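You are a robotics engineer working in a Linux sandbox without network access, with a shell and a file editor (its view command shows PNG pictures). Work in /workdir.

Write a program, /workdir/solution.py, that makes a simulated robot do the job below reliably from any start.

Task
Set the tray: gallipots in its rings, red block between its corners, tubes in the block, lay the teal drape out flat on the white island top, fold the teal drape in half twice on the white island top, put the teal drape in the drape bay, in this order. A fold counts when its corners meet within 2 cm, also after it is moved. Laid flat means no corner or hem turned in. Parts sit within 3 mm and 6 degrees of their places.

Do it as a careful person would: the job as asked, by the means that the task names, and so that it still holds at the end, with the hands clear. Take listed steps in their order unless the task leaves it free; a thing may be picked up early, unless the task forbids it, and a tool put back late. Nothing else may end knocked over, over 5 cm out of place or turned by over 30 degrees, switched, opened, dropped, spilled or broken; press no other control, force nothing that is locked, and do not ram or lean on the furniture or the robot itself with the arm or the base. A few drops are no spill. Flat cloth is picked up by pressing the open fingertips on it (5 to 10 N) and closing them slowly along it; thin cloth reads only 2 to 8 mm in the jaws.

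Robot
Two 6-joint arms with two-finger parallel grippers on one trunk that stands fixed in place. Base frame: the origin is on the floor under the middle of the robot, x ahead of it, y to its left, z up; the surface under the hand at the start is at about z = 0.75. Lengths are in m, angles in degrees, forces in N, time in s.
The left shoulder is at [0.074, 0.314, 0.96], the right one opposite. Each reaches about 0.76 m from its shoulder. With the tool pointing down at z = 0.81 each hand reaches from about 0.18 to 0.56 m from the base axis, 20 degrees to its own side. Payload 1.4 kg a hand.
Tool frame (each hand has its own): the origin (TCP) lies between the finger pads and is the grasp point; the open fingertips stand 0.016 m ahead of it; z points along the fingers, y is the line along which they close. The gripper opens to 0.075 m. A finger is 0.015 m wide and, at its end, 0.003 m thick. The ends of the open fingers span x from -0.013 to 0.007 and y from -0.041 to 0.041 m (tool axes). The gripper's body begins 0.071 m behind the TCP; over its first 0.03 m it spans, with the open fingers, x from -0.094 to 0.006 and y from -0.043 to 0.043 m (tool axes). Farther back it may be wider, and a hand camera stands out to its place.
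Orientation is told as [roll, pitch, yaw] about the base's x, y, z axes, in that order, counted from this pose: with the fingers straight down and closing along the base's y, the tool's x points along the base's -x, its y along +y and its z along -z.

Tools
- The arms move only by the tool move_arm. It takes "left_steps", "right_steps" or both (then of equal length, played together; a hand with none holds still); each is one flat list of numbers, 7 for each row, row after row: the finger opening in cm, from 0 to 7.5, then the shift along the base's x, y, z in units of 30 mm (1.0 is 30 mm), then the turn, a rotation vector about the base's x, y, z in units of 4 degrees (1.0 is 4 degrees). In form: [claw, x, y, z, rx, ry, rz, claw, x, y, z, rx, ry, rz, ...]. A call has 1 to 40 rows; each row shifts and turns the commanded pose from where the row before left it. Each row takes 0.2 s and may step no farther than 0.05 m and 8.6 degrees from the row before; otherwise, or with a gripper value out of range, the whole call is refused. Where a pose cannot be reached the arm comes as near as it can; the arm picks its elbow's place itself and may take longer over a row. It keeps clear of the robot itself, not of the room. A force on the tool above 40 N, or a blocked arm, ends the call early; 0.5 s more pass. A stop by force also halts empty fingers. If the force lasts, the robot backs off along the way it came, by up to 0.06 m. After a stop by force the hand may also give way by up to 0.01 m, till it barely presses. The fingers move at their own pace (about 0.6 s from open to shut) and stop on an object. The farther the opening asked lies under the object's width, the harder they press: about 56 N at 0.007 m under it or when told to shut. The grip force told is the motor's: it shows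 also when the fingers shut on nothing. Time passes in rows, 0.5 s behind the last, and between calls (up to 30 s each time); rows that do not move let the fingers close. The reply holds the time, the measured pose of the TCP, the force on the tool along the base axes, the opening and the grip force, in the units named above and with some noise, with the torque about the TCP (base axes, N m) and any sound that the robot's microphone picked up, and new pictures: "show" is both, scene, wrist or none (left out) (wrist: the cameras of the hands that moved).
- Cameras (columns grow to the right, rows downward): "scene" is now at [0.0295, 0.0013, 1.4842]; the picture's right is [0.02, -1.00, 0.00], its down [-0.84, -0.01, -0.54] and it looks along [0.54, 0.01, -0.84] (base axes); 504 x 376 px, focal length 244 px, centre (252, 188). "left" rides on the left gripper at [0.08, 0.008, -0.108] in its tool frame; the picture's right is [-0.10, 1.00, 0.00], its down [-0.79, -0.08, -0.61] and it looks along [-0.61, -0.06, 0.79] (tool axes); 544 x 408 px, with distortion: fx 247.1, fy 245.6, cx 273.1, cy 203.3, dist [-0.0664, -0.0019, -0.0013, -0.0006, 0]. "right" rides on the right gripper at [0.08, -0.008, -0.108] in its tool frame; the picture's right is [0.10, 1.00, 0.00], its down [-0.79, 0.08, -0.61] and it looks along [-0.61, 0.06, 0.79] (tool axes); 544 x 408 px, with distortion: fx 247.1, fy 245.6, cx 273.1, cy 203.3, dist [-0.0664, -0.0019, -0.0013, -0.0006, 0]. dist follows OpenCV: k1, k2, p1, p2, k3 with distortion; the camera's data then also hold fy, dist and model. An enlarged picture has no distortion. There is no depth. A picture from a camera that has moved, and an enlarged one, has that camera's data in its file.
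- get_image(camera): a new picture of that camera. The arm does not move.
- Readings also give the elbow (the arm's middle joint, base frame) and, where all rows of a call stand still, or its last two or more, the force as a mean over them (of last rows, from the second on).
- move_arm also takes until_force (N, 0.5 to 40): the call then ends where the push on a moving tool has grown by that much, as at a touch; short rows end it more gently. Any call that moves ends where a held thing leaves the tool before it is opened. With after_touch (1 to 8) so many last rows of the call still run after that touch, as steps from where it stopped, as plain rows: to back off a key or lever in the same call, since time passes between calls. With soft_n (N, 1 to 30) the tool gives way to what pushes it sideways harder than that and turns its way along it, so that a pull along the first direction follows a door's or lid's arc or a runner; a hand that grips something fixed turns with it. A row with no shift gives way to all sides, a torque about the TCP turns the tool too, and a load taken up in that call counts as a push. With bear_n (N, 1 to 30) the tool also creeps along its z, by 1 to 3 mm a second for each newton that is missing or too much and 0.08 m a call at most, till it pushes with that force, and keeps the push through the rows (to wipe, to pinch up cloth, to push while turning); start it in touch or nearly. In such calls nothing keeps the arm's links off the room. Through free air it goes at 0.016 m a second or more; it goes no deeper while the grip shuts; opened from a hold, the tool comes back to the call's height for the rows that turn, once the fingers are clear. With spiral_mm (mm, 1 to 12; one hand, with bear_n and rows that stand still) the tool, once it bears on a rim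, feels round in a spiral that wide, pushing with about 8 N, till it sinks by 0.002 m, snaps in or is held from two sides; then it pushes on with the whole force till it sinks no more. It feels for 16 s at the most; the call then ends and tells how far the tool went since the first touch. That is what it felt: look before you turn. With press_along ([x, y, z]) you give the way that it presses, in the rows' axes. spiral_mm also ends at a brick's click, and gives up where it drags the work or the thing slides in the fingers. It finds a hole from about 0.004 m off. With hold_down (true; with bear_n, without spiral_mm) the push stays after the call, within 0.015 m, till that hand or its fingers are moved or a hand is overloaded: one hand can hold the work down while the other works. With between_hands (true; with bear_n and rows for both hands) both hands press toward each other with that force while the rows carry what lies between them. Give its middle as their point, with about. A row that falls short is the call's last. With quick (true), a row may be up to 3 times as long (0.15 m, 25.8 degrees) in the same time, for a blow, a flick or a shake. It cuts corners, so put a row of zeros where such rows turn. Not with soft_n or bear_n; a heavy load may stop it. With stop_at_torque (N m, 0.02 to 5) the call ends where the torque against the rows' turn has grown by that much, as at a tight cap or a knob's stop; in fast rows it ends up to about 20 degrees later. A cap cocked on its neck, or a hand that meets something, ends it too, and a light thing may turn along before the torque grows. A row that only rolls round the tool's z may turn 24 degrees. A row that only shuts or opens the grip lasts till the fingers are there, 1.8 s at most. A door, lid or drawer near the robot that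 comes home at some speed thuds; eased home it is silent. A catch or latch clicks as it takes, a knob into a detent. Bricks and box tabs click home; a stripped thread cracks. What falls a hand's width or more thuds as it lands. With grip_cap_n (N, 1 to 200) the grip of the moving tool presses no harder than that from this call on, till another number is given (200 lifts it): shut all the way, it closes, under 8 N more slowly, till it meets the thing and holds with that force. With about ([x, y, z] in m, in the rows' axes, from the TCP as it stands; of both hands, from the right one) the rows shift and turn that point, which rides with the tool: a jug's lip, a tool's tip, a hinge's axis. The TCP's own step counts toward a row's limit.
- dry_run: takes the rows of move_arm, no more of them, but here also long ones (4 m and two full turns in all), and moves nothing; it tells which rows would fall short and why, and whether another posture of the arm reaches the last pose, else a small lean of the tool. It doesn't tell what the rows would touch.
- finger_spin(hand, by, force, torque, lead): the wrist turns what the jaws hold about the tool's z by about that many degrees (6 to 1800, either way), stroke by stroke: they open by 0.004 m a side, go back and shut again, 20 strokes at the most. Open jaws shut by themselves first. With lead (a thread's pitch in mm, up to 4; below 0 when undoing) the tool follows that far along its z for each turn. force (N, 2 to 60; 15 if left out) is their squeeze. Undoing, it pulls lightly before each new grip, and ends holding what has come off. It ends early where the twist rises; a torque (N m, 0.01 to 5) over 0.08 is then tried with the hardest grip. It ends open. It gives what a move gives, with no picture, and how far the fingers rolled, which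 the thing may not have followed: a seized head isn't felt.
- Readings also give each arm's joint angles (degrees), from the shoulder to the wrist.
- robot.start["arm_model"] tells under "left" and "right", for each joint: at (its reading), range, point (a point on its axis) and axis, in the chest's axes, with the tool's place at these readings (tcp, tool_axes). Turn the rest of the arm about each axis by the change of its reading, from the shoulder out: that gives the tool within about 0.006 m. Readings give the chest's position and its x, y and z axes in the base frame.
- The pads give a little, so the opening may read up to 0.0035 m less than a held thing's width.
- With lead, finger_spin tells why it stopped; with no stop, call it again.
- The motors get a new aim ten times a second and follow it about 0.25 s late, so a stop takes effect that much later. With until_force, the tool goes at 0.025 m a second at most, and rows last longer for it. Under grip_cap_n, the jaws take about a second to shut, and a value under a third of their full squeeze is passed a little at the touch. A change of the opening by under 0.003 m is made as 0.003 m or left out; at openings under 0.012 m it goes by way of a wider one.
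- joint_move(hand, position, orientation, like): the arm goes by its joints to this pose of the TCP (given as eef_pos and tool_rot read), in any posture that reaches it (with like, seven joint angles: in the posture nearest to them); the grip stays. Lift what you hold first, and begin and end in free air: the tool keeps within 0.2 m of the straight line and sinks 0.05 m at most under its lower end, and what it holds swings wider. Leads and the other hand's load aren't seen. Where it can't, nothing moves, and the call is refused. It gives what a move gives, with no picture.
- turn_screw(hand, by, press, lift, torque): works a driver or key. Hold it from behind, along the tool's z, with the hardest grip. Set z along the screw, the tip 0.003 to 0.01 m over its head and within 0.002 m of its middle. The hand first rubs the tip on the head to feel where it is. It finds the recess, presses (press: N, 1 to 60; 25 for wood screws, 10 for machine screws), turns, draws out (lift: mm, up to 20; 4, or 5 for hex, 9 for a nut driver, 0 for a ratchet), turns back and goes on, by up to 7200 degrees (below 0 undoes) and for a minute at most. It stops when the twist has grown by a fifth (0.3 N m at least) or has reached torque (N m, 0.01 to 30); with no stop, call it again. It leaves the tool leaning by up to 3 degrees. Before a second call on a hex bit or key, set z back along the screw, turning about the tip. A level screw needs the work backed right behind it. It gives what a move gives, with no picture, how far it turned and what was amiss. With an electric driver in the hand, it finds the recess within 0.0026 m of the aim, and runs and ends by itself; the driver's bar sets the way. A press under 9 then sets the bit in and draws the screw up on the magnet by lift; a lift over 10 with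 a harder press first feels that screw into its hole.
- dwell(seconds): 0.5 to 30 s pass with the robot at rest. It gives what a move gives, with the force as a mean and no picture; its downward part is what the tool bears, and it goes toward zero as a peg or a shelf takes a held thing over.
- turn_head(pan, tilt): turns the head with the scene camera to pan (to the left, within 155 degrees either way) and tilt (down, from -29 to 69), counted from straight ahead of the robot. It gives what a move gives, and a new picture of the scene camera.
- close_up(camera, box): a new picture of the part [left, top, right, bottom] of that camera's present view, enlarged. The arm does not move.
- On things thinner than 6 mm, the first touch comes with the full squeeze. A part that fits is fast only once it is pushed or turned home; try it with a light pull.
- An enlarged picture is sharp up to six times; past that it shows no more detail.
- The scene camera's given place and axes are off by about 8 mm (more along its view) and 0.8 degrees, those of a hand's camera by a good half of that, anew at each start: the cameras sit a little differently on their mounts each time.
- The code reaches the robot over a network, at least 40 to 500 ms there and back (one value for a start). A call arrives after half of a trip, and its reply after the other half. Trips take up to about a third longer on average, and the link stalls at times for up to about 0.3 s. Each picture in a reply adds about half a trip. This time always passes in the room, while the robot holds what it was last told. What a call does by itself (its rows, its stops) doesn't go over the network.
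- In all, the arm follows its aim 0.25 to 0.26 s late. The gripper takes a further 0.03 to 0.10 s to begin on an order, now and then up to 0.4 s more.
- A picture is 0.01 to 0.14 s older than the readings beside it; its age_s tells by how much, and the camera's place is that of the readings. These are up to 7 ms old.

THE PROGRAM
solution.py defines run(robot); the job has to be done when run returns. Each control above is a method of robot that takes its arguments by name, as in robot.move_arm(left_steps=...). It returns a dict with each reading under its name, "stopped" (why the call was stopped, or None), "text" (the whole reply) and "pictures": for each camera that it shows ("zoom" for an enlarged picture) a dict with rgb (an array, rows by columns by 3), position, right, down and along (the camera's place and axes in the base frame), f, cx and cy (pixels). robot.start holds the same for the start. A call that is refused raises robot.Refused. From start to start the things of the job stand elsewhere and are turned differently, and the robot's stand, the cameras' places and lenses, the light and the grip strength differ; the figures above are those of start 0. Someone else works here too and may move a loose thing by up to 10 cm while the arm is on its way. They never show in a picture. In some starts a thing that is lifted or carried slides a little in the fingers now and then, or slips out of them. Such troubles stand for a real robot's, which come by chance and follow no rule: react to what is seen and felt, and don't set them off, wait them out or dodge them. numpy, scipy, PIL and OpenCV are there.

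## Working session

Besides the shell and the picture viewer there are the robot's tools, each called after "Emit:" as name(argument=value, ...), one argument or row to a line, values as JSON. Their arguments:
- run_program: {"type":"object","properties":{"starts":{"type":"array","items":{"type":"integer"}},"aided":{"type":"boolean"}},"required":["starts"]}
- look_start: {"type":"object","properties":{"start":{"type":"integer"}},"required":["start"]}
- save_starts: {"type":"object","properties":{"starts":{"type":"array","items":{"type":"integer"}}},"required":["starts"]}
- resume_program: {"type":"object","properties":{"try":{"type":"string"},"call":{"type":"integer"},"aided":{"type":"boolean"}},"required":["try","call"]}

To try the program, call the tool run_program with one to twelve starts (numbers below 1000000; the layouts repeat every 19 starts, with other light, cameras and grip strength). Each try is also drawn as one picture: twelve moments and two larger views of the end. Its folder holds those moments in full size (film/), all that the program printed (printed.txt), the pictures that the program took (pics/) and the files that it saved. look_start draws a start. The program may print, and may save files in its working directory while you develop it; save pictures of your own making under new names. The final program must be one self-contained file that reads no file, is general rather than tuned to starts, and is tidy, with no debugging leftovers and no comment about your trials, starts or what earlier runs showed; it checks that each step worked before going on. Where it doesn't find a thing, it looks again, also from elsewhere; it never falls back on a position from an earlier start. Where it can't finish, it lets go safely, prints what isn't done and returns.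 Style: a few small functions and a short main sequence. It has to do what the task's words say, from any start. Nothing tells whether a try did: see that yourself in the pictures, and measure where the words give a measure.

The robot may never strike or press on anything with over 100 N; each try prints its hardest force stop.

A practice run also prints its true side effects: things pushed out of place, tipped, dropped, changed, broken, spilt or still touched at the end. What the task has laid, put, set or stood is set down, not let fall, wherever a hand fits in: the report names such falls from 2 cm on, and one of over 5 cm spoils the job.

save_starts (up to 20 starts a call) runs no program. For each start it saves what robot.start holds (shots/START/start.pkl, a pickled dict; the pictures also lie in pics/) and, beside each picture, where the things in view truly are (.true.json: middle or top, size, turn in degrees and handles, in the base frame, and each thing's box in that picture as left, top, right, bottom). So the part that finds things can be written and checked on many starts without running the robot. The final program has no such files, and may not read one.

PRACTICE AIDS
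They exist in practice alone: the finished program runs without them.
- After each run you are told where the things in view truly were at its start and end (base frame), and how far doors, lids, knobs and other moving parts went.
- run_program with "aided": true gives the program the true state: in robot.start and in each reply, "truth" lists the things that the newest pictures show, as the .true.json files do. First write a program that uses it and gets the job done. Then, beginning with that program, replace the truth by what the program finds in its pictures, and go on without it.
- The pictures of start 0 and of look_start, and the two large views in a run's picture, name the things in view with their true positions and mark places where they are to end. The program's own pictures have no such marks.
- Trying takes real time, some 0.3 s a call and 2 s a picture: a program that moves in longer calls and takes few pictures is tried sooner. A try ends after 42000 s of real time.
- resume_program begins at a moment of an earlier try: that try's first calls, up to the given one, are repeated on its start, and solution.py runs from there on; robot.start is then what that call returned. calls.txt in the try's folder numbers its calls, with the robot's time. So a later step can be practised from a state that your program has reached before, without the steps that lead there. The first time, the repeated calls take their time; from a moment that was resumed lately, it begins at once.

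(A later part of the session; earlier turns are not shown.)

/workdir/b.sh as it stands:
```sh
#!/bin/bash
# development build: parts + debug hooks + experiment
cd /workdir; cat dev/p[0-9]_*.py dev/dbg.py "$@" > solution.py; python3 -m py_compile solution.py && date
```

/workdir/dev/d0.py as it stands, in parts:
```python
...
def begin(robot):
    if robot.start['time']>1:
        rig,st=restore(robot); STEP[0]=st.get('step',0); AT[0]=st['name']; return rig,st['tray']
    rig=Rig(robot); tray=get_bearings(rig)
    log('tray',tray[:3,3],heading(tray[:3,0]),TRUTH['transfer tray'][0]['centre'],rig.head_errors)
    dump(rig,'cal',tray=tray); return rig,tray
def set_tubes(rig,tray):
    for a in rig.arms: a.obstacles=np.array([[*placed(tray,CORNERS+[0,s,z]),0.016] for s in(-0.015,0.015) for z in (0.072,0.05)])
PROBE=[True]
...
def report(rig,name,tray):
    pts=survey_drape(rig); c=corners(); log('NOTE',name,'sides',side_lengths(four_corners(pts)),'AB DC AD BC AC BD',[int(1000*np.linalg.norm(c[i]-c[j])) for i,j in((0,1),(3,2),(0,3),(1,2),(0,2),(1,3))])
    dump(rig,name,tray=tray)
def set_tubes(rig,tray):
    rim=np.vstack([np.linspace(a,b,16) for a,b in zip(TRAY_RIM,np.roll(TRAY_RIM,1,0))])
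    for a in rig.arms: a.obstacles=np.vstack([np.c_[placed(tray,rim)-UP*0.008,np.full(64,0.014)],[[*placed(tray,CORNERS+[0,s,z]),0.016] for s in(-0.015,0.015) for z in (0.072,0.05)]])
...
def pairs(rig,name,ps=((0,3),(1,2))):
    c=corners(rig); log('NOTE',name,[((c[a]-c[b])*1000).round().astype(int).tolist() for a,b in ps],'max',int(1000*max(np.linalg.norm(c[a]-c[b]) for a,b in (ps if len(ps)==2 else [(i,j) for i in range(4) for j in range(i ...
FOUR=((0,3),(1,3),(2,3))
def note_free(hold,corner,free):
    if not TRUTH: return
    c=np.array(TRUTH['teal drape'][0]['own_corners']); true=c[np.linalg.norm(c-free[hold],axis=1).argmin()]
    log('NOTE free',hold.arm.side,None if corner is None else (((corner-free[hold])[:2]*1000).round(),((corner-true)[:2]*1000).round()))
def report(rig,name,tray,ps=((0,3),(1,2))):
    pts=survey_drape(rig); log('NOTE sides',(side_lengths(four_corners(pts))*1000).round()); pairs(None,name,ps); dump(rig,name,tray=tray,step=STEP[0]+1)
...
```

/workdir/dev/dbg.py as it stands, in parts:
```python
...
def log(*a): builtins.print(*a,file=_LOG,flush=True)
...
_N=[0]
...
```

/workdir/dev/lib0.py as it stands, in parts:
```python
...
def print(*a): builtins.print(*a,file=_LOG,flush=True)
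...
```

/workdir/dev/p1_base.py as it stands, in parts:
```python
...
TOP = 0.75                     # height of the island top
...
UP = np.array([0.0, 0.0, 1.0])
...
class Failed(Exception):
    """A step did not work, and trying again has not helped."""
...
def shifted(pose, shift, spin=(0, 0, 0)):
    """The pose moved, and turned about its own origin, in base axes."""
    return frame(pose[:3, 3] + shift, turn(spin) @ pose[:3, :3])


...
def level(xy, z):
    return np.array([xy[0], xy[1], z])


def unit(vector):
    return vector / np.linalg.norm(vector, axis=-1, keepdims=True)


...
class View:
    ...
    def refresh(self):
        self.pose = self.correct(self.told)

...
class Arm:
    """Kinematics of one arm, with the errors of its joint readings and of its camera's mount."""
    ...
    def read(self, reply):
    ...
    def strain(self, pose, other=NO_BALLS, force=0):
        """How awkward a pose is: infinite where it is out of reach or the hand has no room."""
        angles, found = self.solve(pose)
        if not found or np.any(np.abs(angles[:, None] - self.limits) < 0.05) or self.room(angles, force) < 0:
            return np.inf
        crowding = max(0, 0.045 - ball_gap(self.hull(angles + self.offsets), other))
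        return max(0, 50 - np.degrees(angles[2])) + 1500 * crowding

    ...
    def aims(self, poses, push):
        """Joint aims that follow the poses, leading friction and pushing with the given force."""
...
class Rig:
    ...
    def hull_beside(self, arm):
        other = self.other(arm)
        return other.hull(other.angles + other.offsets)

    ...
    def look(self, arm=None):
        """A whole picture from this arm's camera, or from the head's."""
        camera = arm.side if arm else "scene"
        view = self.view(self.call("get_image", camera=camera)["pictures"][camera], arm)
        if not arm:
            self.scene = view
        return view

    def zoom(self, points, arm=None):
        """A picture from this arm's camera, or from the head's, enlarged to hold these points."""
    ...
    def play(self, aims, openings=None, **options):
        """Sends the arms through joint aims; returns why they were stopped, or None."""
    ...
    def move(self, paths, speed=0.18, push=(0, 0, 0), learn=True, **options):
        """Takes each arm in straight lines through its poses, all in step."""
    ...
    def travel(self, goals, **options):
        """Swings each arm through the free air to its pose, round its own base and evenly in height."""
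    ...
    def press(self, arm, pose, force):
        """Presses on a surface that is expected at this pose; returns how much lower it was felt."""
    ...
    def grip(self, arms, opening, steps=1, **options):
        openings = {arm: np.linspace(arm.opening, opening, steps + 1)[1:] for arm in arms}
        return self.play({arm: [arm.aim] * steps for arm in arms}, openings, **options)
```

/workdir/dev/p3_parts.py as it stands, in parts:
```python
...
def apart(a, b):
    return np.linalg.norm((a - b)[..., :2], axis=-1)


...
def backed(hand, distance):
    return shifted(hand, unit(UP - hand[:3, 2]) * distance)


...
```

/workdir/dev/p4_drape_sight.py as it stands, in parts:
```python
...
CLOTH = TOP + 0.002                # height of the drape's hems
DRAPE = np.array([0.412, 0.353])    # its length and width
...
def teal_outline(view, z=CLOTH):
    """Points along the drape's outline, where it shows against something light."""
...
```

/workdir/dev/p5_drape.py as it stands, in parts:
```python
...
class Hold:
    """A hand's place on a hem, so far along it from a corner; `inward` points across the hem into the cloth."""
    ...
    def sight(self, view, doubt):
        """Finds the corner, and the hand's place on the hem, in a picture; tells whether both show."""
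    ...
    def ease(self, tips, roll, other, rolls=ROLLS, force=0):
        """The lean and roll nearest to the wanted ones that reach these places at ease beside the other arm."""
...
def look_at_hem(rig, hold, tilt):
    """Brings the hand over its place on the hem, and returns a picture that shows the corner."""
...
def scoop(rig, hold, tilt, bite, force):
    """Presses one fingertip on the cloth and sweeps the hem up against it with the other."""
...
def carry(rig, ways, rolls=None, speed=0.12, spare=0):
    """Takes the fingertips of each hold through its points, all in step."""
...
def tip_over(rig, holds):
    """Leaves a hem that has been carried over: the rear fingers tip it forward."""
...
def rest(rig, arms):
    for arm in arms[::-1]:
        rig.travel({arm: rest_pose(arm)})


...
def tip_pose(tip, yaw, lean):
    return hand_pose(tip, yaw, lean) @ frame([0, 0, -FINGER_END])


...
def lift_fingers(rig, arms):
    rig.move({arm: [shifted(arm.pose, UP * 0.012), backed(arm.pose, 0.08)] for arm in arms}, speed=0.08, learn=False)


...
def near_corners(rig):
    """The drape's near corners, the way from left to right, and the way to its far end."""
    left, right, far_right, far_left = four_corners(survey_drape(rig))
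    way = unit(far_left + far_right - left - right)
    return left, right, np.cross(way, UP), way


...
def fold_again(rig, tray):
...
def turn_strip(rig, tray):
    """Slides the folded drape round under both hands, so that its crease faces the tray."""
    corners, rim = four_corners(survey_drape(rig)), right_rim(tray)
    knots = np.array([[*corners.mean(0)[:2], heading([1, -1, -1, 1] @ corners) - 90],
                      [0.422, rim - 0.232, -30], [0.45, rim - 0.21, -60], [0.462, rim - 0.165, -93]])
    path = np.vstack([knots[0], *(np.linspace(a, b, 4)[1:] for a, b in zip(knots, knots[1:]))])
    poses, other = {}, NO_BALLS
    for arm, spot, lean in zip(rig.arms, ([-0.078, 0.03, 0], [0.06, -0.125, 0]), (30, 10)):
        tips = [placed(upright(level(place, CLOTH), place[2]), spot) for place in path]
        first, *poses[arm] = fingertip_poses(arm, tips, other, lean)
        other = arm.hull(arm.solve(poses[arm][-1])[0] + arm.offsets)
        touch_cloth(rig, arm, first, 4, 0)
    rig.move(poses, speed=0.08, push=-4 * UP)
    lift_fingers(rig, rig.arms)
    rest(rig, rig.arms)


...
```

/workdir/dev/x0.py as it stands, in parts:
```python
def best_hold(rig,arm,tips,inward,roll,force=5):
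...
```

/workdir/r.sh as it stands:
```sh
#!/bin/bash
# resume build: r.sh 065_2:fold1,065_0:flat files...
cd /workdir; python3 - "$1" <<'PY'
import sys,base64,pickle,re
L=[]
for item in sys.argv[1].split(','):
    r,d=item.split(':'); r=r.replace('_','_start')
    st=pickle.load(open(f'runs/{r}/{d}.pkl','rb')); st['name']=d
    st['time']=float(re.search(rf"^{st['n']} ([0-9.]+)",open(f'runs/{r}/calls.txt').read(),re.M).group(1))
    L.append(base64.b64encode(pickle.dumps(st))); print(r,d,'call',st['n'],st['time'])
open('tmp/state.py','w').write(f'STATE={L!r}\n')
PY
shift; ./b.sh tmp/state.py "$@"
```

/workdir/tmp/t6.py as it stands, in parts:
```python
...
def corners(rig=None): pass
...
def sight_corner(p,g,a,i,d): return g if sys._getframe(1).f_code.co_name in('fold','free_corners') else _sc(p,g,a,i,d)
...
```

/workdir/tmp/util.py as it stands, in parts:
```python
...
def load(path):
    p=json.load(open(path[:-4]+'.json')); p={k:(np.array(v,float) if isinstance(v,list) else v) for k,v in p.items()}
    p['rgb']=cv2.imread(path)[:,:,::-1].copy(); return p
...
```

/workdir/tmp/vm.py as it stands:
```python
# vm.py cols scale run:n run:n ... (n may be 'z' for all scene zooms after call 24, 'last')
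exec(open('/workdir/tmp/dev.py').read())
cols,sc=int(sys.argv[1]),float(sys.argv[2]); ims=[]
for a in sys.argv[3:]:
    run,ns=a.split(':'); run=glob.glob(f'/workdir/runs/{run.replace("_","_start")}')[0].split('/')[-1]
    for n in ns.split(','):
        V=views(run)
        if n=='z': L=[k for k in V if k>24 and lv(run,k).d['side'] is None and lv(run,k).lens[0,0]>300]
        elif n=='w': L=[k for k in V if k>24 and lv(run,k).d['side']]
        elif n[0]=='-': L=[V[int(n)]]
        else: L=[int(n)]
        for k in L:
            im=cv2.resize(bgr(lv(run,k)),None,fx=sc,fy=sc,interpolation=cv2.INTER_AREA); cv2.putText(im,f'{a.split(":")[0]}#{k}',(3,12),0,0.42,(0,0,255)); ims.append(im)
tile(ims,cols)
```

```bash
cd /workdir && cat > dev/x1.py <<'E'
def press_crease(rig,arm,a,b,inward,z,force=8,inset=0.008):
    """pats from a to b with the fingers opened along the crease"""
    way=unit(b-a); L=apart(a,b); op=0.072; n=0
    spots=[]; s=0.008
    while s+op<L-0.008:
        spots.append(s); n+=1; s+=0.025 if n%3 else 0.1
    spots.append(L-0.008-op)
    for s in spots:
        p=level(a+way*(s+op/2)+inward*inset,z)
        h,lean=best_hold(rig,arm,[p],way,0,force)
        pose=h.pose(p,lean,0); arm.opening=op
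        if s==spots[0]: rig.travel({arm:shifted(pose,UP*0.04)})
        else: rig.move({arm:[shifted(arm.pose,UP*0.03),shifted(pose,UP*0.03)]},learn=False)
        rig.press(arm,pose,force)
    lift_fingers(rig,[arm]); rest(rig,[arm])
E
cat > dev/e30.py <<'E'
@guarded
def run(robot):
    rig,tray=begin(robot); set_tubes(rig,tray); PROBE[0]=False
    left,right,across,way=near_corners(rig); pairs(None,'before')
    press_crease(rig,rig.right,left,right,way,CLOTH)
    report(rig,'pressed',tray)
    turn_strip(rig,tray); report(rig,'turned',tray)
    fold_again(rig,tray); report(rig,'fold2',tray,FOUR)
E
./r.sh 065_2:fold1,065_11:fold1 dev/d0.py dev/x0.py dev/x1.py dev/e30.py
```

```text
065_start2 fold1 call 104 192.7
065_start11 fold1 call 101 197.4
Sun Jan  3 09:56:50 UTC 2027
```

Emit:
resume_program(
  try="065_start2",
  call=104,
  aided=true,
)

```text
start 2: the program ran to its end; ended at 351 s after 97 calls; force stops 0; side effects: none; picture: runs/071_start2/film.png
truly, at the start (base frame, m): steel gallipot middle [0.286, 0.352, 0.765], turned -104.0 degrees; steel gallipot middle [0.37, 0.327, 0.765], turned -84.0 degrees; red tube block middle [0.484, 0.326, 0.764], turned -111.0 degrees; flushing tube middle [0.573, 0.314, 0.794], turned -62.0 degrees; flushing tube middle [0.612, 0.335, 0.794], turned -62.0 degrees; teal drape middle [0.353, -0.274, 0.756], its own corners [[0.236, -0.142, 0.751], [0.249, -0.494, 0.751], [0.446, -0.39, 0.751], [0.435, -0.053, 0.751]], 48% lying open; white island top top [0.475, -0.215, 0.75], turned -90.0 degrees; drape bay top [0.486, 0.13, 0.754], turned -90.0 degrees; transfer tray middle [0.428, 0.13, 0.76], turned -90.0 degrees; island labels drawer middle [0.36, 0.065, 0.617], slid to 0.0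 (shut 0.0, open 0.361); white tube stand middle [0.593, 0.324, 0.763], turned -62.0 degrees
truly, at the end (base frame, m): steel gallipot middle [0.286, 0.352, 0.765], turned -104.0 degrees; steel gallipot middle [0.37, 0.327, 0.765], turned -84.0 degrees; red tube block middle [0.484, 0.326, 0.764], turned -111.0 degrees; flushing tube middle [0.573, 0.314, 0.794], turned -62.0 degrees; flushing tube middle [0.612, 0.335, 0.794], turned -62.0 degrees; teal drape middle [0.356, -0.171, 0.758], its own corners [[0.442, -0.263, 0.753], [0.45, -0.269, 0.751], [0.428, -0.259, 0.76], [0.445, -0.253, 0.751]], 27% lying open; white island top top [0.475, -0.215, 0.75], turned -90.0 degrees; drape bay top [0.486, 0.13, 0.754], turned -90.0 degrees; island denuding drawer middle [0.36, -0.545, 0.617], slid to 0.0 (shut 0.0, open 0.361)
truly, parts that move: island labels drawer slides from 0 (shut) to 361 (open) mm: 0 at the start, 0 to 0 on the way, 0 at the end; island denuding drawer slides from 0 (shut) to 361 (open) mm: 0 at the start, 0 to 0 on the way, 0 at the end; island blocks drawer slides from 0 (shut) to 361 (open) mm: 0 at the start, 0 to 0 on the way, 0 at the end; island fourth cable flap turns from 0 (shut) to 95 (open) degrees: -0 at the start, -0 to -0 on the way, -0 at the end
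```

Emit:
resume_program(
  try="065_start11",
  call=101,
  aided=true,
)

```text
start 11: the program ran to its end; ended at 416 s after 129 calls; force stops 0; side effects: none; picture: runs/072_start11/film.png
truly, at the start (base frame, m): steel gallipot middle [0.26, 0.421, 0.765], turned 161.0 degrees; steel gallipot middle [0.35, 0.411, 0.765], turned -94.0 degrees; red tube block middle [0.465, 0.419, 0.764], turned 109.0 degrees; flushing tube middle [0.581, 0.422, 0.794], turned -111.0 degrees; flushing tube middle [0.623, 0.407, 0.794], turned -111.0 degrees; teal drape middle [0.469, -0.171, 0.756], its own corners [[0.376, -0.021, 0.751], [0.332, -0.371, 0.751], [0.543, -0.3, 0.751], [0.587, 0.035, 0.751]], 47% lying open; white island top top [0.475, -0.115, 0.75], turned -90.0 degrees; drape bay top [0.486, 0.23, 0.754], turned -90.0 degrees; transfer tray middle [0.428, 0.23, 0.76], turned -90.0 degrees; white tube stand middle [0.602, 0.414, 0.763], turned -111.0 degrees; island labels drawer middle [0.36, 0.165, 0.617], slid to 0.0 (shut 0.0, open 0.361)
truly, at the end (base frame, m): steel gallipot middle [0.26, 0.421, 0.765], turned 161.0 degrees; steel gallipot middle [0.35, 0.411, 0.765], turned -94.0 degrees; red tube block middle [0.465, 0.419, 0.764], turned 109.0 degrees; flushing tube middle [0.581, 0.422, 0.794], turned -111.0 degrees; flushing tube middle [0.623, 0.407, 0.794], turned -111.0 degrees; teal drape middle [0.374, -0.1, 0.758], its own corners [[0.451, -0.198, 0.751], [0.45, -0.193, 0.765], [0.437, -0.198, 0.78], [0.462, -0.173, 0.751]], 25% lying open; white island top top [0.475, -0.115, 0.75], turned -90.0 degrees; drape bay top [0.486, 0.23, 0.754], turned -90.0 degrees; yellow carry incubator lid middle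 [0.329, -0.855, 0.913], turned to -0.0 degrees (shut 0.0, open 95.0); island denuding drawer middle [0.36, -0.445, 0.617], slid to 0.0 (shut 0.0, open 0.361); yellow carry incubator middle [0.34, -0.855, 0.838], turned 90.0 degrees; yellow carry incubator latch middle [0.447, -0.855, 0.933], turned to 0.0 degrees (shut 0.0, open 90.0); transfer tray middle [0.428, 0.23, 0.76], turned -90.0 degrees
truly, parts that move: island labels drawer slides from 0 (shut) to 361 (open) mm: 0 at the start, 0 to 0 on the way, 0 at the end; island denuding drawer slides from 0 (shut) to 361 (open) mm: 0 at the start, 0 to 0 on the way, 0 at the end; island tissue drawer slides from 0 (shut) to 361 (open) mm: 0 at the start, 0 to 0 on the way, 0 at the end; island fourth cable flap turns from 0 (shut) to 95 (open) degrees: -0 at the start, -0 to -0 on the way, -0 at the end; island blocks drawer slides from 0 (shut) to 361 (open) mm: 0 at the start, 0 to 0 on the way, 0 at the end; island third cable flap turns from 0 (shut) to 95 (open) degrees: -0 at the start, -0 to -0 on the way, -0 at the end; yellow carry incubator lid turns from 0 (shut) to 95 (open) degrees: -0 at the start, -0 to -0 on the way, -0 at the end; yellow carry incubator latch turns from 0 (shut) to 90 (open) degrees: 0 at the start, 0 to 0 on the way, 0 at the end
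```

```bash
cd /workdir && cat > tmp/k.sh <<'E'
#!/bin/bash
# k.sh RUN.. : one-line digest of reports
cd /workdir; for r in "$@"; do for d in runs/$r*; do echo -n "${d#runs/}: "; grep -E "^NOTE .*(max [0-9]|FAILED|^NOTE (layers|key))|^NOTE (layers|key)|DUMP|stopped|left the" $d/log.txt | sed -E 's/NOTE //; s/DUMP [a-z0-9]* at call /@/; s/, / /g; s/ \| .* (stopped in)/ \1/; s/\[\(.run.*\((.[a-z_]*. [0-9]*)\) \((.[a-z_]*. [0-9]*)\)\]/\1 \2/' | cut -c1-150 | tr '\n' ';' ; echo; done; done
E
chmod +x tmp/k.sh; tmp/k.sh 071 072; n() { grep DUMP runs/$1/log.txt | sed 's/.* //' | paste -sd,; }; python3 tmp/vm.py 3 0.8 071_2:$(n 071_start2) 072_11:$(n 072_start11) >/dev/null
```

```text
071_start2: before [[3 0 3] [-5 2 16]] max 16;pressed [[6 -1 3] [-6 2 16]] max 17;@132;turned [[-1 -7 3] [1 5 16]] max 16;@148;layers 0.0 164;#171 move_arm t=306.6 stopped in row 4 (left hand): the held thing left the tool; the commanded pose is now the measured one;fold2 [[-3 -10 2] [5 -16 0] [-17 -6 9]] max 25;@201;
072_start11: before [[20 -23 0] [-14 5 3]] max 30;pressed [[22 -22 0] [-15 6 3]] max 31;@129;turned [[-15 -26 0] [1 13 4]] max 30;@145;layers 1.0 157;layers 0.0 173;#189 move_arm t=353.2 stopped in row 4 (left hand): the held thing left the tool; the commanded pose is now the measured one;fold2 [[-11 -25 0] [-12 -20 14] [-25 -25 29]] max 45;@230;
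```

View /workdir/tmp/m.png

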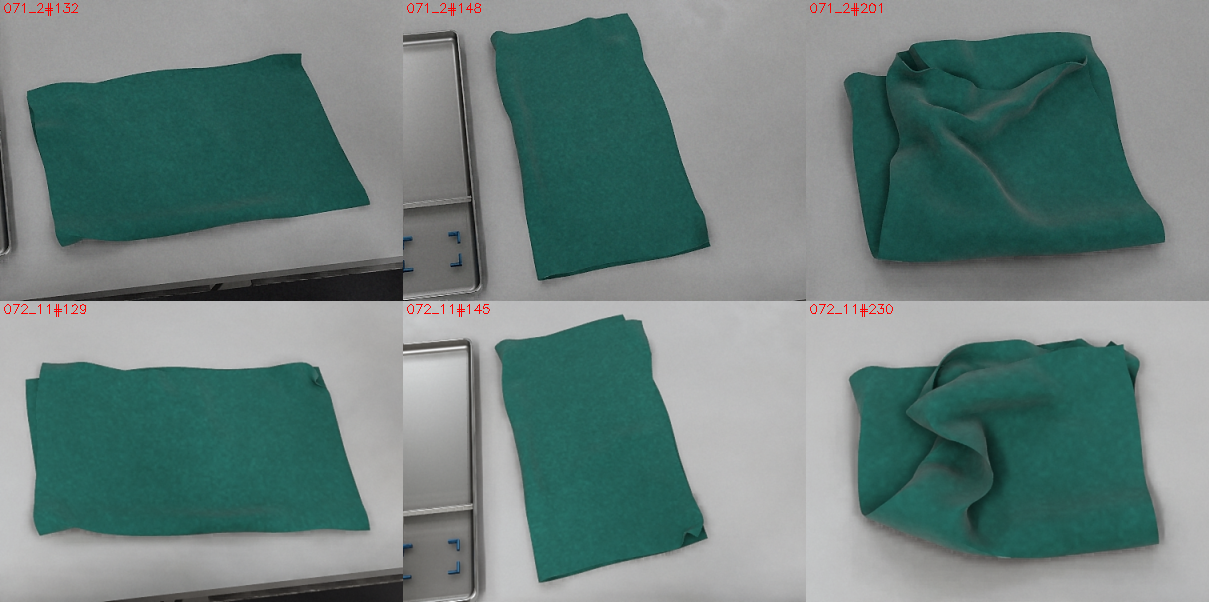

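```bash
cd /workdir && cat >> dev/x1.py <<'E'
def bc(rig,name,hold=None,a=1,b=2):
    c=corners(rig); s=''
    if hold is not None: s=['tip->',((c[a]-hold.tip)*1000).round().astype(int).tolist()]
    log('NOTE key',name,'B-C',((c[a]-c[b])*1000).round().astype(int).tolist(),'zB,zC',((c[[a,b],2]-TOP)*1000).round().astype(int).tolist(),*s)
def peek(rig,p,r=0.13):
    v=rig.zoom(p+np.array([[r*.7,r,0],[-r*.7,-r,0]])); log('PEEK',v.n)
def wpeek(rig,arm,p=None,r=0.05):
    p=arm.point if p is None else p
    v=rig.zoom(p+np.array([[r,r,0],[-r,-r,0],[r,-r,0],[-r,r,0]]),arm); log('PEEK',v.n)
E
cat > tmp/pk.sh <<'E'
#!/bin/bash
# pk.sh cols scale RUN.. : montage of the PEEK pictures
cd /workdir; c=$1; s=$2; shift 2; a=""; for r in "$@"; do for d in runs/$r*; do n=$(grep -E "^PEEK" $d/log.txt | sed 's/.* //' | paste -sd,); [ -n "$n" ] && a="$a $(echo ${d#runs/} | sed 's/_start/_/'):$n"; done; done; python3 tmp/vm.py $c $s $a > /dev/null
E
chmod +x tmp/pk.sh
cat > dev/e30.py <<'E'
@guarded
def run(robot):
    rig,tray=begin(robot); set_tubes(rig,tray); PROBE[0]=False
    left,right,across,way=near_corners(rig); bc(rig,'before')
    crease=Hold(rig.left,left,across,0.04,way,-1,lean=25)
    scoop(rig,crease,4,0.045,16); bc(rig,'L scooped'); wpeek(rig,rig.left,r=0.09)
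    corner=Hold(rig.right,right,-across,0.022,way,1,lean=15)
    rig.right.opening=0.045
    look_at_hem(rig,corner,3); wpeek(rig,rig.right,corner.corner-across*0.08,0.09)
    carry(rig,{crease:[crease.start+UP*0.015+way*0.0]},[-24],speed=0.06); bc(rig,'L rolled'); wpeek(rig,rig.right,corner.corner-across*0.08,0.09)
    carry(rig,{crease:[crease.start+UP*0.04+way*0.03]},[-24],speed=0.06); bc(rig,'L lifted'); wpeek(rig,rig.right,corner.corner-across*0.08,0.09)
    carry(rig,{crease:[crease.start+UP*0.015]},[-12],speed=0.06); bc(rig,'L back')
    scoop(rig,corner,5.5,0.05,20); bc(rig,'R scooped',corner); wpeek(rig,rig.right)
    carry(rig,{corner:[corner.start+UP*0.01]},[-36],speed=0.06); bc(rig,'R rolled',corner); wpeek(rig,rig.right)
    rig.grip([rig.right],0.02); rig.move({rig.right:[backed(rig.right.pose,0.08)]}); bc(rig,'released'); 
    rig.right.opening=0.05; rig.travel({rig.right:backed(corner.pose(corner.start,20,20),0.08)}); wpeek(rig,rig.right,corner.start,0.06)
E
./r.sh 071_2:turned dev/d0.py dev/x0.py dev/x1.py dev/e30.py
```

```text
071_start2 turned call 148 266.9
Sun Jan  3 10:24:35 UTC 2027
```

Emit:
resume_program(
  try="071_start2",
  call=148,
  aided=true,
)

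```text
start 2: the program ran to its end; ended at 309 s after 37 calls; force stops 0; side effects: et drape is still touched; picture: runs/073_start2/film.png
truly, at the start (base frame, m): steel gallipot middle [0.286, 0.352, 0.765], turned -104.0 degrees; steel gallipot middle [0.37, 0.327, 0.765], turned -84.0 degrees; red tube block middle [0.484, 0.326, 0.764], turned -111.0 degrees; flushing tube middle [0.573, 0.314, 0.794], turned -62.0 degrees; flushing tube middle [0.612, 0.335, 0.794], turned -62.0 degrees; teal drape middle [0.353, -0.274, 0.756], its own corners [[0.236, -0.142, 0.751], [0.249, -0.494, 0.751], [0.446, -0.39, 0.751], [0.435, -0.053, 0.751]], 48% lying open; white island top top [0.475, -0.215, 0.75], turned -90.0 degrees; drape bay top [0.486, 0.13, 0.754], turned -90.0 degrees; transfer tray middle [0.428, 0.13, 0.76], turned -90.0 degrees; island labels drawer middle [0.36, 0.065, 0.617], slid to 0.0 (shut 0.0, open 0.361); white tube stand middle [0.593, 0.324, 0.763], turned -62.0 degrees
truly, at the end (base frame, m): steel gallipot middle [0.286, 0.352, 0.765], turned -104.0 degrees; steel gallipot middle [0.37, 0.327, 0.765], turned -84.0 degrees; red tube block middle [0.484, 0.326, 0.764], turned -111.0 degrees; flushing tube middle [0.573, 0.314, 0.794], turned -62.0 degrees; flushing tube middle [0.612, 0.335, 0.794], turned -62.0 degrees; teal drape middle [0.438, -0.156, 0.755], its own corners [[0.617, -0.246, 0.754], [0.326, -0.238, 0.793], [0.313, -0.251, 0.777], [0.619, -0.237, 0.751]], 44% lying open; white island top top [0.475, -0.215, 0.75], turned -90.0 degrees; island labels drawer middle [0.36, 0.065, 0.617], slid to 0.0 (shut 0.0, open 0.361); transfer tray middle [0.428, 0.13, 0.76], turned -90.0 degrees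; island denuding drawer middle [0.36, -0.545, 0.617], slid to 0.0 (shut 0.0, open 0.361)
truly, parts that move: island labels drawer slides from 0 (shut) to 361 (open) mm: 0 at the start, 0 to 0 on the way, 0 at the end; island denuding drawer slides from 0 (shut) to 361 (open) mm: 0 at the start, 0 to 0 on the way, 0 at the end; island blocks drawer slides from 0 (shut) to 361 (open) mm: 0 at the start, 0 to 0 on the way, 0 at the end; island fourth cable flap turns from 0 (shut) to 95 (open) degrees: -0 at the start, -0 to -0 on the way, -0 at the end
```

```bash
cd /workdir && tmp/k.sh 073; tmp/pk.sh 3 0.8 073
```

```text
073_start2: key before B-C [1 5 16] zB,zC [17 1];key L scooped B-C [1 6 16] zB,zC [17 1];key L rolled B-C [1 5 15] zB,zC [17 2];key L lifted B-C [6 5 37] zB,zC [38 1];key L back B-C [0 4 15] zB,zC [16 1];key R scooped B-C [-3 6 25] zB,zC [43 18] tip-> [-14 -3 32];key R rolled B-C [14 5 20] zB,zC [39 19] tip-> [4 -3 30];FAILED Failed("a place is out of the right arm's reach") 'move' 411 'aims' 286;
```

View /workdir/tmp/m.png

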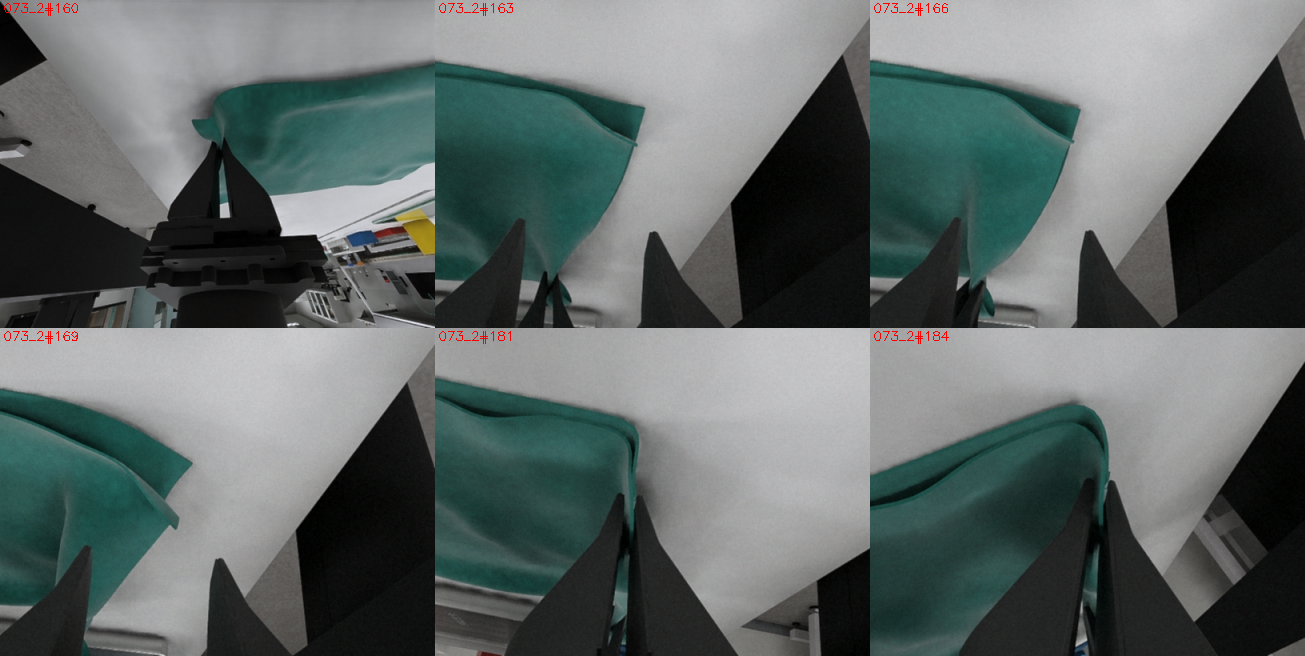

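```bash
cd /workdir && grep -E "^(DRAPE|NOTE (press|scoop))|^#17[3-9]" runs/073_start2/log.txt | cut -c1-200
```

```text
DRAPE [[626, -243, 754], [273, -261, 767], [272, -266, 751], [627, -236, 751]] {'top_z': 0.767, 'lies_open': 0.51}
NOTE press left 0.001 lean 15 off 0.0011 J3 85
NOTE scoop left 0.0046 taken 0.0461 reach 0.0383
DRAPE [[621, -241, 754], [268, -247, 767], [267, -253, 751], [622, -234, 751]] {'top_z': 0.779, 'lies_open': 0.47}
DRAPE [[621, -241, 754], [268, -248, 767], [267, -253, 752], [622, -234, 751]] {'top_z': 0.789, 'lies_open': 0.46}
DRAPE [[621, -241, 754], [277, -230, 788], [271, -235, 751], [622, -234, 751]] {'top_z': 0.807, 'lies_open': 0.44}
DRAPE [[621, -241, 754], [268, -247, 766], [268, -251, 751], [622, -234, 751]] {'top_z': 0.786, 'lies_open': 0.46}
#173 get_image t=None {'camera': 'right'} taken
#174 move_arm t=295.7 | r n=4 at [ 0.2983 -0.2424  0.7761] err [-2.1  0.4 -0.2][ 0.4 -0.   0.   0.3  0.3  0.4] F[-1.3  1.4  0.5] w=0.0576 g=0.1 
#175 move_arm t=297.7 | r n=7 at [ 0.2964 -0.2447  0.7658] err [-4.  -1.7  1.6][-0.3 -0.6  0.1  1.3  0.1  0.1] F[-0.7 -0.3 27. ] w=0.0575 g=0.0 
NOTE press right -0.0044 lean 25 off -0.0059 J3 147
#176 move_arm t=298.7 | r n=2 at [ 0.3008 -0.2442  0.7764] err [-1.4  1.3  0.1][-0.   0.1 -0.1  0.3 -0.5  0.2] F[-0.8  0.3 -1.7] w=0.0576 g=0.0 
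#177 move_arm t=300.7 | r n=7 at [ 0.2994 -0.2471  0.7635] err [-2.9 -1.7 -0.9][ 0.2 -0.2  0.4 -0.   0.8  0.1] F[ 0.3  0.5 21.8] w=0.0575 g=0.1 
NOTE press right -0.002 lean 25 off -0.0037 J3 147
#178 move_arm t=303.8 | r n=10 at [ 0.3103 -0.2471  0.7596] err [-16.3  -1.2  -4.1][-0.   0.4  0.9  1.9 -0.1 -0.2] F[-4.9 -0.4 22.8] w=0.0043 g=20.6 
#179 move_arm t=305.0 | r n=3 at [ 0.3265 -0.2457  0.7756] err [-0.1  0.1 -0.8][-0.   0.2 -0.  -0.2 -0.   0.3] F[-0.2  0.1 -1.5] w=0.0038 g=17.7 
NOTE scoop right 0.0038 taken 0.0463 reach 0.0216
DRAPE [[617, -246, 754], [314, -242, 793], [317, -248, 768], [619, -237, 751]] {'top_z': 0.794, 'lies_open': 0.44}
DRAPE [[617, -246, 754], [333, -242, 789], [319, -247, 769], [619, -237, 751]] {'top_z': 0.793, 'lies_open': 0.43}
```

```bash
cd /workdir && cat tmp/t8.py | head -20; cat > tmp/t9.py <<'E'
exec(open('/workdir/tmp/dev.py').read())
import pickle
st=pickle.load(open('/workdir/shots/0/start.pkl','rb'))
R=Arm('right',st); L=Arm('left',st)
print(np.degrees(R.limits).round())
for name,arm,yaw,sg,ys in (('R pick yaw45 max lean',R,45,1,(-.35,-.25,-.15)),('R land yaw-45 min lean',R,-45,-1,(-.35,-.25,-.15)),('R land yaw0 min lean',R,0,-1,(-.35,-.25,-.15)),('R land yaw-90',R,-90,-1,(-.35,-.25,-.15))):
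    print(name)
    for y in ys:
        print(y,[(x,max([l for l in range(-60,61,3) if arm.strain(tip_pose([x,y,TOP],yaw,sg*l))<8] or [99])*sg) for x in (.27,.3,.33,.36,.39,.42,.45,.48)])
E
python3 tmp/t9.py
```

```text
exec(open('/workdir/tmp/fake.py').read())
rig,tray=fake('036_start14',(.428,.08)); R=rig.right; L=rig.left; R.offsets*=0; L.offsets*=0
print(np.degrees(R.limits).round().tolist())
print('min lean (strain 0) by tip r'); rs=np.arange(.25,.71,.05); print('    ',rs.round(2))
for z in (0.752,0.92,1.0,1.1,1.16):
    print(z,[next((l for l in range(-30,91,3) if R.strain(tip_pose([.06+r,-.3,z],0,l))<8),None) for r in rs])
for d in (0.15,0.177):
  for ll,lr in ((25,25),(35,20),(35,35),(45,25),(45,45)):
    a=L.solve(tip_pose([.3,-.14,.75],-45,ll))[0]; b=R.solve(tip_pose([.3,-.14-d,.75],45,lr))[0]
    print(d,ll,lr,round(ball_gap(L.hull(a),R.hull(b)),3),round(L.room(a),3),round(R.room(b),3),np.degrees(b).round())
[[-144.  169.]
 [ -84.  114.]
 [  27.  171.]
 [ -84.   84.]
 [   6.  174.]
 [-114.  114.]]
R pick yaw45 max lean
-0.35 [(0.27, 6), (0.3, 36), (0.33, 42), (0.36, 42), (0.39, 42), (0.42, 42), (0.45, 42), (0.48, 42)]
-0.25 [(0.27, 6), (0.3, 36), (0.33, 42), (0.36, 42), (0.39, 42), (0.42, 42), (0.45, 42), (0.48, 42)]
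-0.15 [(0.27, 6), (0.3, 36), (0.33, 42), (0.36, 42), (0.39, 42), (0.42, 42), (0.45, 42), (0.48, 42)]
R land yaw-45 min lean
-0.35 [(0.27, -36), (0.3, -36), (0.33, -36), (0.36, -36), (0.39, -33), (0.42, -27), (0.45, -21), (0.48, -15)]
-0.25 [(0.27, -36), (0.3, -36), (0.33, -36), (0.36, -36), (0.39, -36), (0.42, -36), (0.45, -27), (0.48, -21)]
-0.15 [(0.27, -36), (0.3, -36), (0.33, -36), (0.36, -36), (0.39, -36), (0.42, -36), (0.45, -33), (0.48, -21)]
R land yaw0 min lean
-0.35 [(0.27, -36), (0.3, -36), (0.33, -36), (0.36, -33), (0.39, -27), (0.42, -24), (0.45, -18), (0.48, -12)]
-0.25 [(0.27, -36), (0.3, -36), (0.33, -36), (0.36, -33), (0.39, -27), (0.42, -24), (0.45, -18), (0.48, -12)]
-0.15 [(0.27, -36), (0.3, -36), (0.33, -36), (0.36, -30), (0.39, -24), (0.42, -18), (0.45, -12), (0.48, -6)]
R land yaw-90
-0.35 [(0.27, -36), (0.3, -36), (0.33, -36), (0.36, -36), (0.39, -36), (0.42, -36), (0.45, -36), (0.48, -36)]
-0.25 [(0.27, -36), (0.3, -36), (0.33, -36), (0.36, -36), (0.39, -36), (0.42, -36), (0.45, -36), (0.48, -36)]
-0.15 [(0.27, -36), (0.3, -36), (0.33, -36), (0.36, -36), (0.39, -36), (0.42, -36), (0.45, -36), (0.48, -36)]
```

```bash
cd /workdir && sed -i 's/\[0.422, rim - 0.232, -30\], \[0.45, rim - 0.21, -60\], \[0.462, rim - 0.165, -93\]/[0.43, rim - 0.232, -30], [0.465, rim - 0.21, -60], [0.495, rim - 0.165, -93]/' dev/p5_drape.py && cat >> dev/x1.py <<'E'
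def gather(rig, hold, depth=0.014):
    arm, opening, force = hold.arm, 0.065, 12
    place=lambda: level(hold.corner+(hold.along+hold.inward)*hold.taken,TOP)
    for hold.taken in depth+np.array([0, 0.003, 0.006]):
        arm.opening, hold.reach = opening, hold.taken
        view = look_at_hem(rig, hold, 0)
        for _ in range(4):
            lean, _ = hold.ease([place()], 0, rig.hull_beside(arm), [0], force)
            lower = rig.press(arm, hold.pose(place(), lean, 0), force)
            view.refresh()
            hold.sight(view, 0.04)
            if max(abs(lower), apart(hold.tip, place())) < 0.004:
                break
        pose, start = hold.pose(level(hold.tip, TOP), lean, 0), level(hold.tip, TOP)
        widths = np.r_[np.arange(opening - 0.008, 0.0115, -0.008), 0]
        if rig.play({arm: arm.aims([pose] * len(widths), -force * UP)}, {arm: widths}):
            rig.grip([arm], 0)
        rig.move({arm: [shifted(pose, UP * 0.012)]}, speed=0.05, learn=False)
        log('NOTE key gather', arm.side, arm.width, 'lean', lean)
        if arm.width > 0.0008:
            hold.start, hold.lean = start, lean
            return
        rig.grip([arm], opening)
        rig.move({arm: [shifted(pose, UP * 0.05)]})
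    raise Failed("the drape's corner could not be picked up")
E
cat > dev/e30.py <<'E'
def fold2(rig,tray,depth=0.012,H=0.03,ahead=-0.022):
    left,right,across,way=near_corners(rig); bc(rig,'before')
    R=Hold(rig.right,right,-across,0.014,way,0.5,lean=40); gather(rig,R,depth); bc(rig,'gathered',R); wpeek(rig,rig.right)
    L=Hold(rig.left,left,across,0.03,way,-1,lean=25); scoop(rig,L,2,0.03,12)
    holds=[L,R]; near=right[0]; back=0.235-near; half=DRAPE[1]/2-0.03; far=0.42; high=DRAPE[1]+0.28-far
    for dx,z,R.side,R.lean in ((0,0.035,0.5,15),(0,0.07,0.25,-10),(back,half,0,-30),(back,high,0,-30),(back+0.02,half,-0.25,-35)):
        carry(rig,{h:[h.start+h.along*0.004+way*dx+UP*z] for h in holds})
        if z==high: bc(rig,'high',R); wpeek(rig,rig.right,r=0.08)
    free={h:h.corner+way*(far+0.02-near) for h in holds}; L.roll=-12; R.side=-0.5
    def ends(): return {L:level(free[L]+L.along*(L.reach+0.004)-way*(L.taken+0.003),TOP),R:level(free[R]+R.along*0.018+way*ahead,TOP)}
    for stages in ([],[(0.5,0.68),(0.27,0.44)],[(0.1,0.3)]):
        if stages: carry(rig,{h:e+half*np.array(stages)@[-way,UP] for h,e in ends().items()},speed=0.1)
        for h in holds[::-1]:
            c=sight_corner(teal_outline(rig.look(h.arm)),free[h],h.along,-way,0.06); note_free(h,c,free)
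            if c is not None: free[h]=c
        if True: free[R]=level(corners(rig)[3],CLOTH)
    e=ends(); carry(rig,{L:[e[L]+UP*0.02],R:[e[R]+UP*H]},speed=0.08)
    bc(rig,'over',R); pairs(None,'over',FOUR); wpeek(rig,rig.right,r=0.07); log('NOTE key axis',rig.right.pose[:3,2])
    v=rig.look(rig.left); log('PEEK',v.n)
    rig.grip([rig.right],0.06,3); pairs(rig,'opened',FOUR); wpeek(rig,rig.right,r=0.07)
    R.lean=0; carry(rig,{R:[R.tip+UP*0.04-R.along*0.02]}); rest(rig,[rig.right])
    tip_over(rig,[L])
@guarded
def run(robot):
    rig,tray=begin(robot); set_tubes(rig,tray); PROBE[0]=False
    if AT[0]=='pressed': turn_strip(rig,tray); report(rig,'turned',tray)
    fold2(rig,tray); report(rig,'fold2',tray,FOUR); log('PEEK',_N[0])
E
./r.sh 071_2:pressed dev/d0.py dev/x0.py dev/x1.py dev/e30.py
```

```text
071_start2 pressed call 132 230.4
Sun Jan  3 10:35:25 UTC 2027
```

Emit:
resume_program(
  try="071_start2",
  call=132,
  aided=true,
)

```text
start 2: the program ran to its end; ended at 332 s after 70 calls; force stops 0; side effects: none; picture: runs/074_start2/film.png
truly, at the start (base frame, m): steel gallipot middle [0.286, 0.352, 0.765], turned -104.0 degrees; steel gallipot middle [0.37, 0.327, 0.765], turned -84.0 degrees; red tube block middle [0.484, 0.326, 0.764], turned -111.0 degrees; flushing tube middle [0.573, 0.314, 0.794], turned -62.0 degrees; flushing tube middle [0.612, 0.335, 0.794], turned -62.0 degrees; teal drape middle [0.353, -0.274, 0.756], its own corners [[0.236, -0.142, 0.751], [0.249, -0.494, 0.751], [0.446, -0.39, 0.751], [0.435, -0.053, 0.751]], 48% lying open; white island top top [0.475, -0.215, 0.75], turned -90.0 degrees; drape bay top [0.486, 0.13, 0.754], turned -90.0 degrees; transfer tray middle [0.428,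 0.13, 0.76], turned -90.0 degrees; island labels drawer middle [0.36, 0.065, 0.617], slid to 0.0 (shut 0.0, open 0.361); white tube stand middle [0.593, 0.324, 0.763], turned -62.0 degrees
truly, at the end (base frame, m): steel gallipot middle [0.286, 0.352, 0.765], turned -104.0 degrees; steel gallipot middle [0.37, 0.327, 0.765], turned -84.0 degrees; red tube block middle [0.484, 0.326, 0.764], turned -111.0 degrees; flushing tube middle [0.573, 0.314, 0.794], turned -62.0 degrees; flushing tube middle [0.612, 0.335, 0.794], turned -62.0 degrees; teal drape middle [0.335, -0.158, 0.756], its own corners [[0.428, -0.254, 0.753], [0.432, -0.241, 0.754], [0.416, -0.237, 0.763], [0.427, -0.247, 0.751]], 25% lying open; white island top top [0.475, -0.215, 0.75], turned -90.0 degrees; drape bay top [0.486, 0.13, 0.754], turned -90.0 degrees; island denuding drawer middle [0.36, -0.545, 0.617], slid to 0.0 (shut 0.0, open 0.361)
truly, parts that move: island labels drawer slides from 0 (shut) to 361 (open) mm: 0 at the start, 0 to 0 on the way, 0 at the end; island denuding drawer slides from 0 (shut) to 361 (open) mm: 0 at the start, 0 to 0 on the way, 0 at the end; island blocks drawer slides from 0 (shut) to 361 (open) mm: 0 at the start, 0 to 0 on the way, 0 at the end; island fourth cable flap turns from 0 (shut) to 95 (open) degrees: -0 at the start, -0 to -0 on the way, -0 at the end; island tissue drawer slides from 0 (shut) to 361 (open) mm: 0 at the start, 0 to 0 on the way, 0 at the end
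```

```bash
cd /workdir && tmp/k.sh 074; tmp/pk.sh 3 0.8 074
```

```text
074_start2: turned [[0 -7 3] [1 5 16]] max 16;@149;key before B-C [1 5 16] zB,zC [17 1];key gather right 0.002 lean 25;key gathered B-C [9 10 18] zB,zC [32 14] tip-> [-8 6 20];key high B-C [19 1 11] zB,zC [229 218] tip-> [-3 4 17];key over B-C [15 -14 -1] zB,zC [42 43] tip-> [2 -11 11];over [[1 -7 3] [-23 8 41] [-38 22 42]] max 62;key axis [-0.3479  0.3799 -0.8571];opened [[1 -6 2] [4 5 2] [-11 6 13]] max 20;fold2 [[1 -7 2] [5 6 3] [-11 10 12]] max 23;@202;
```

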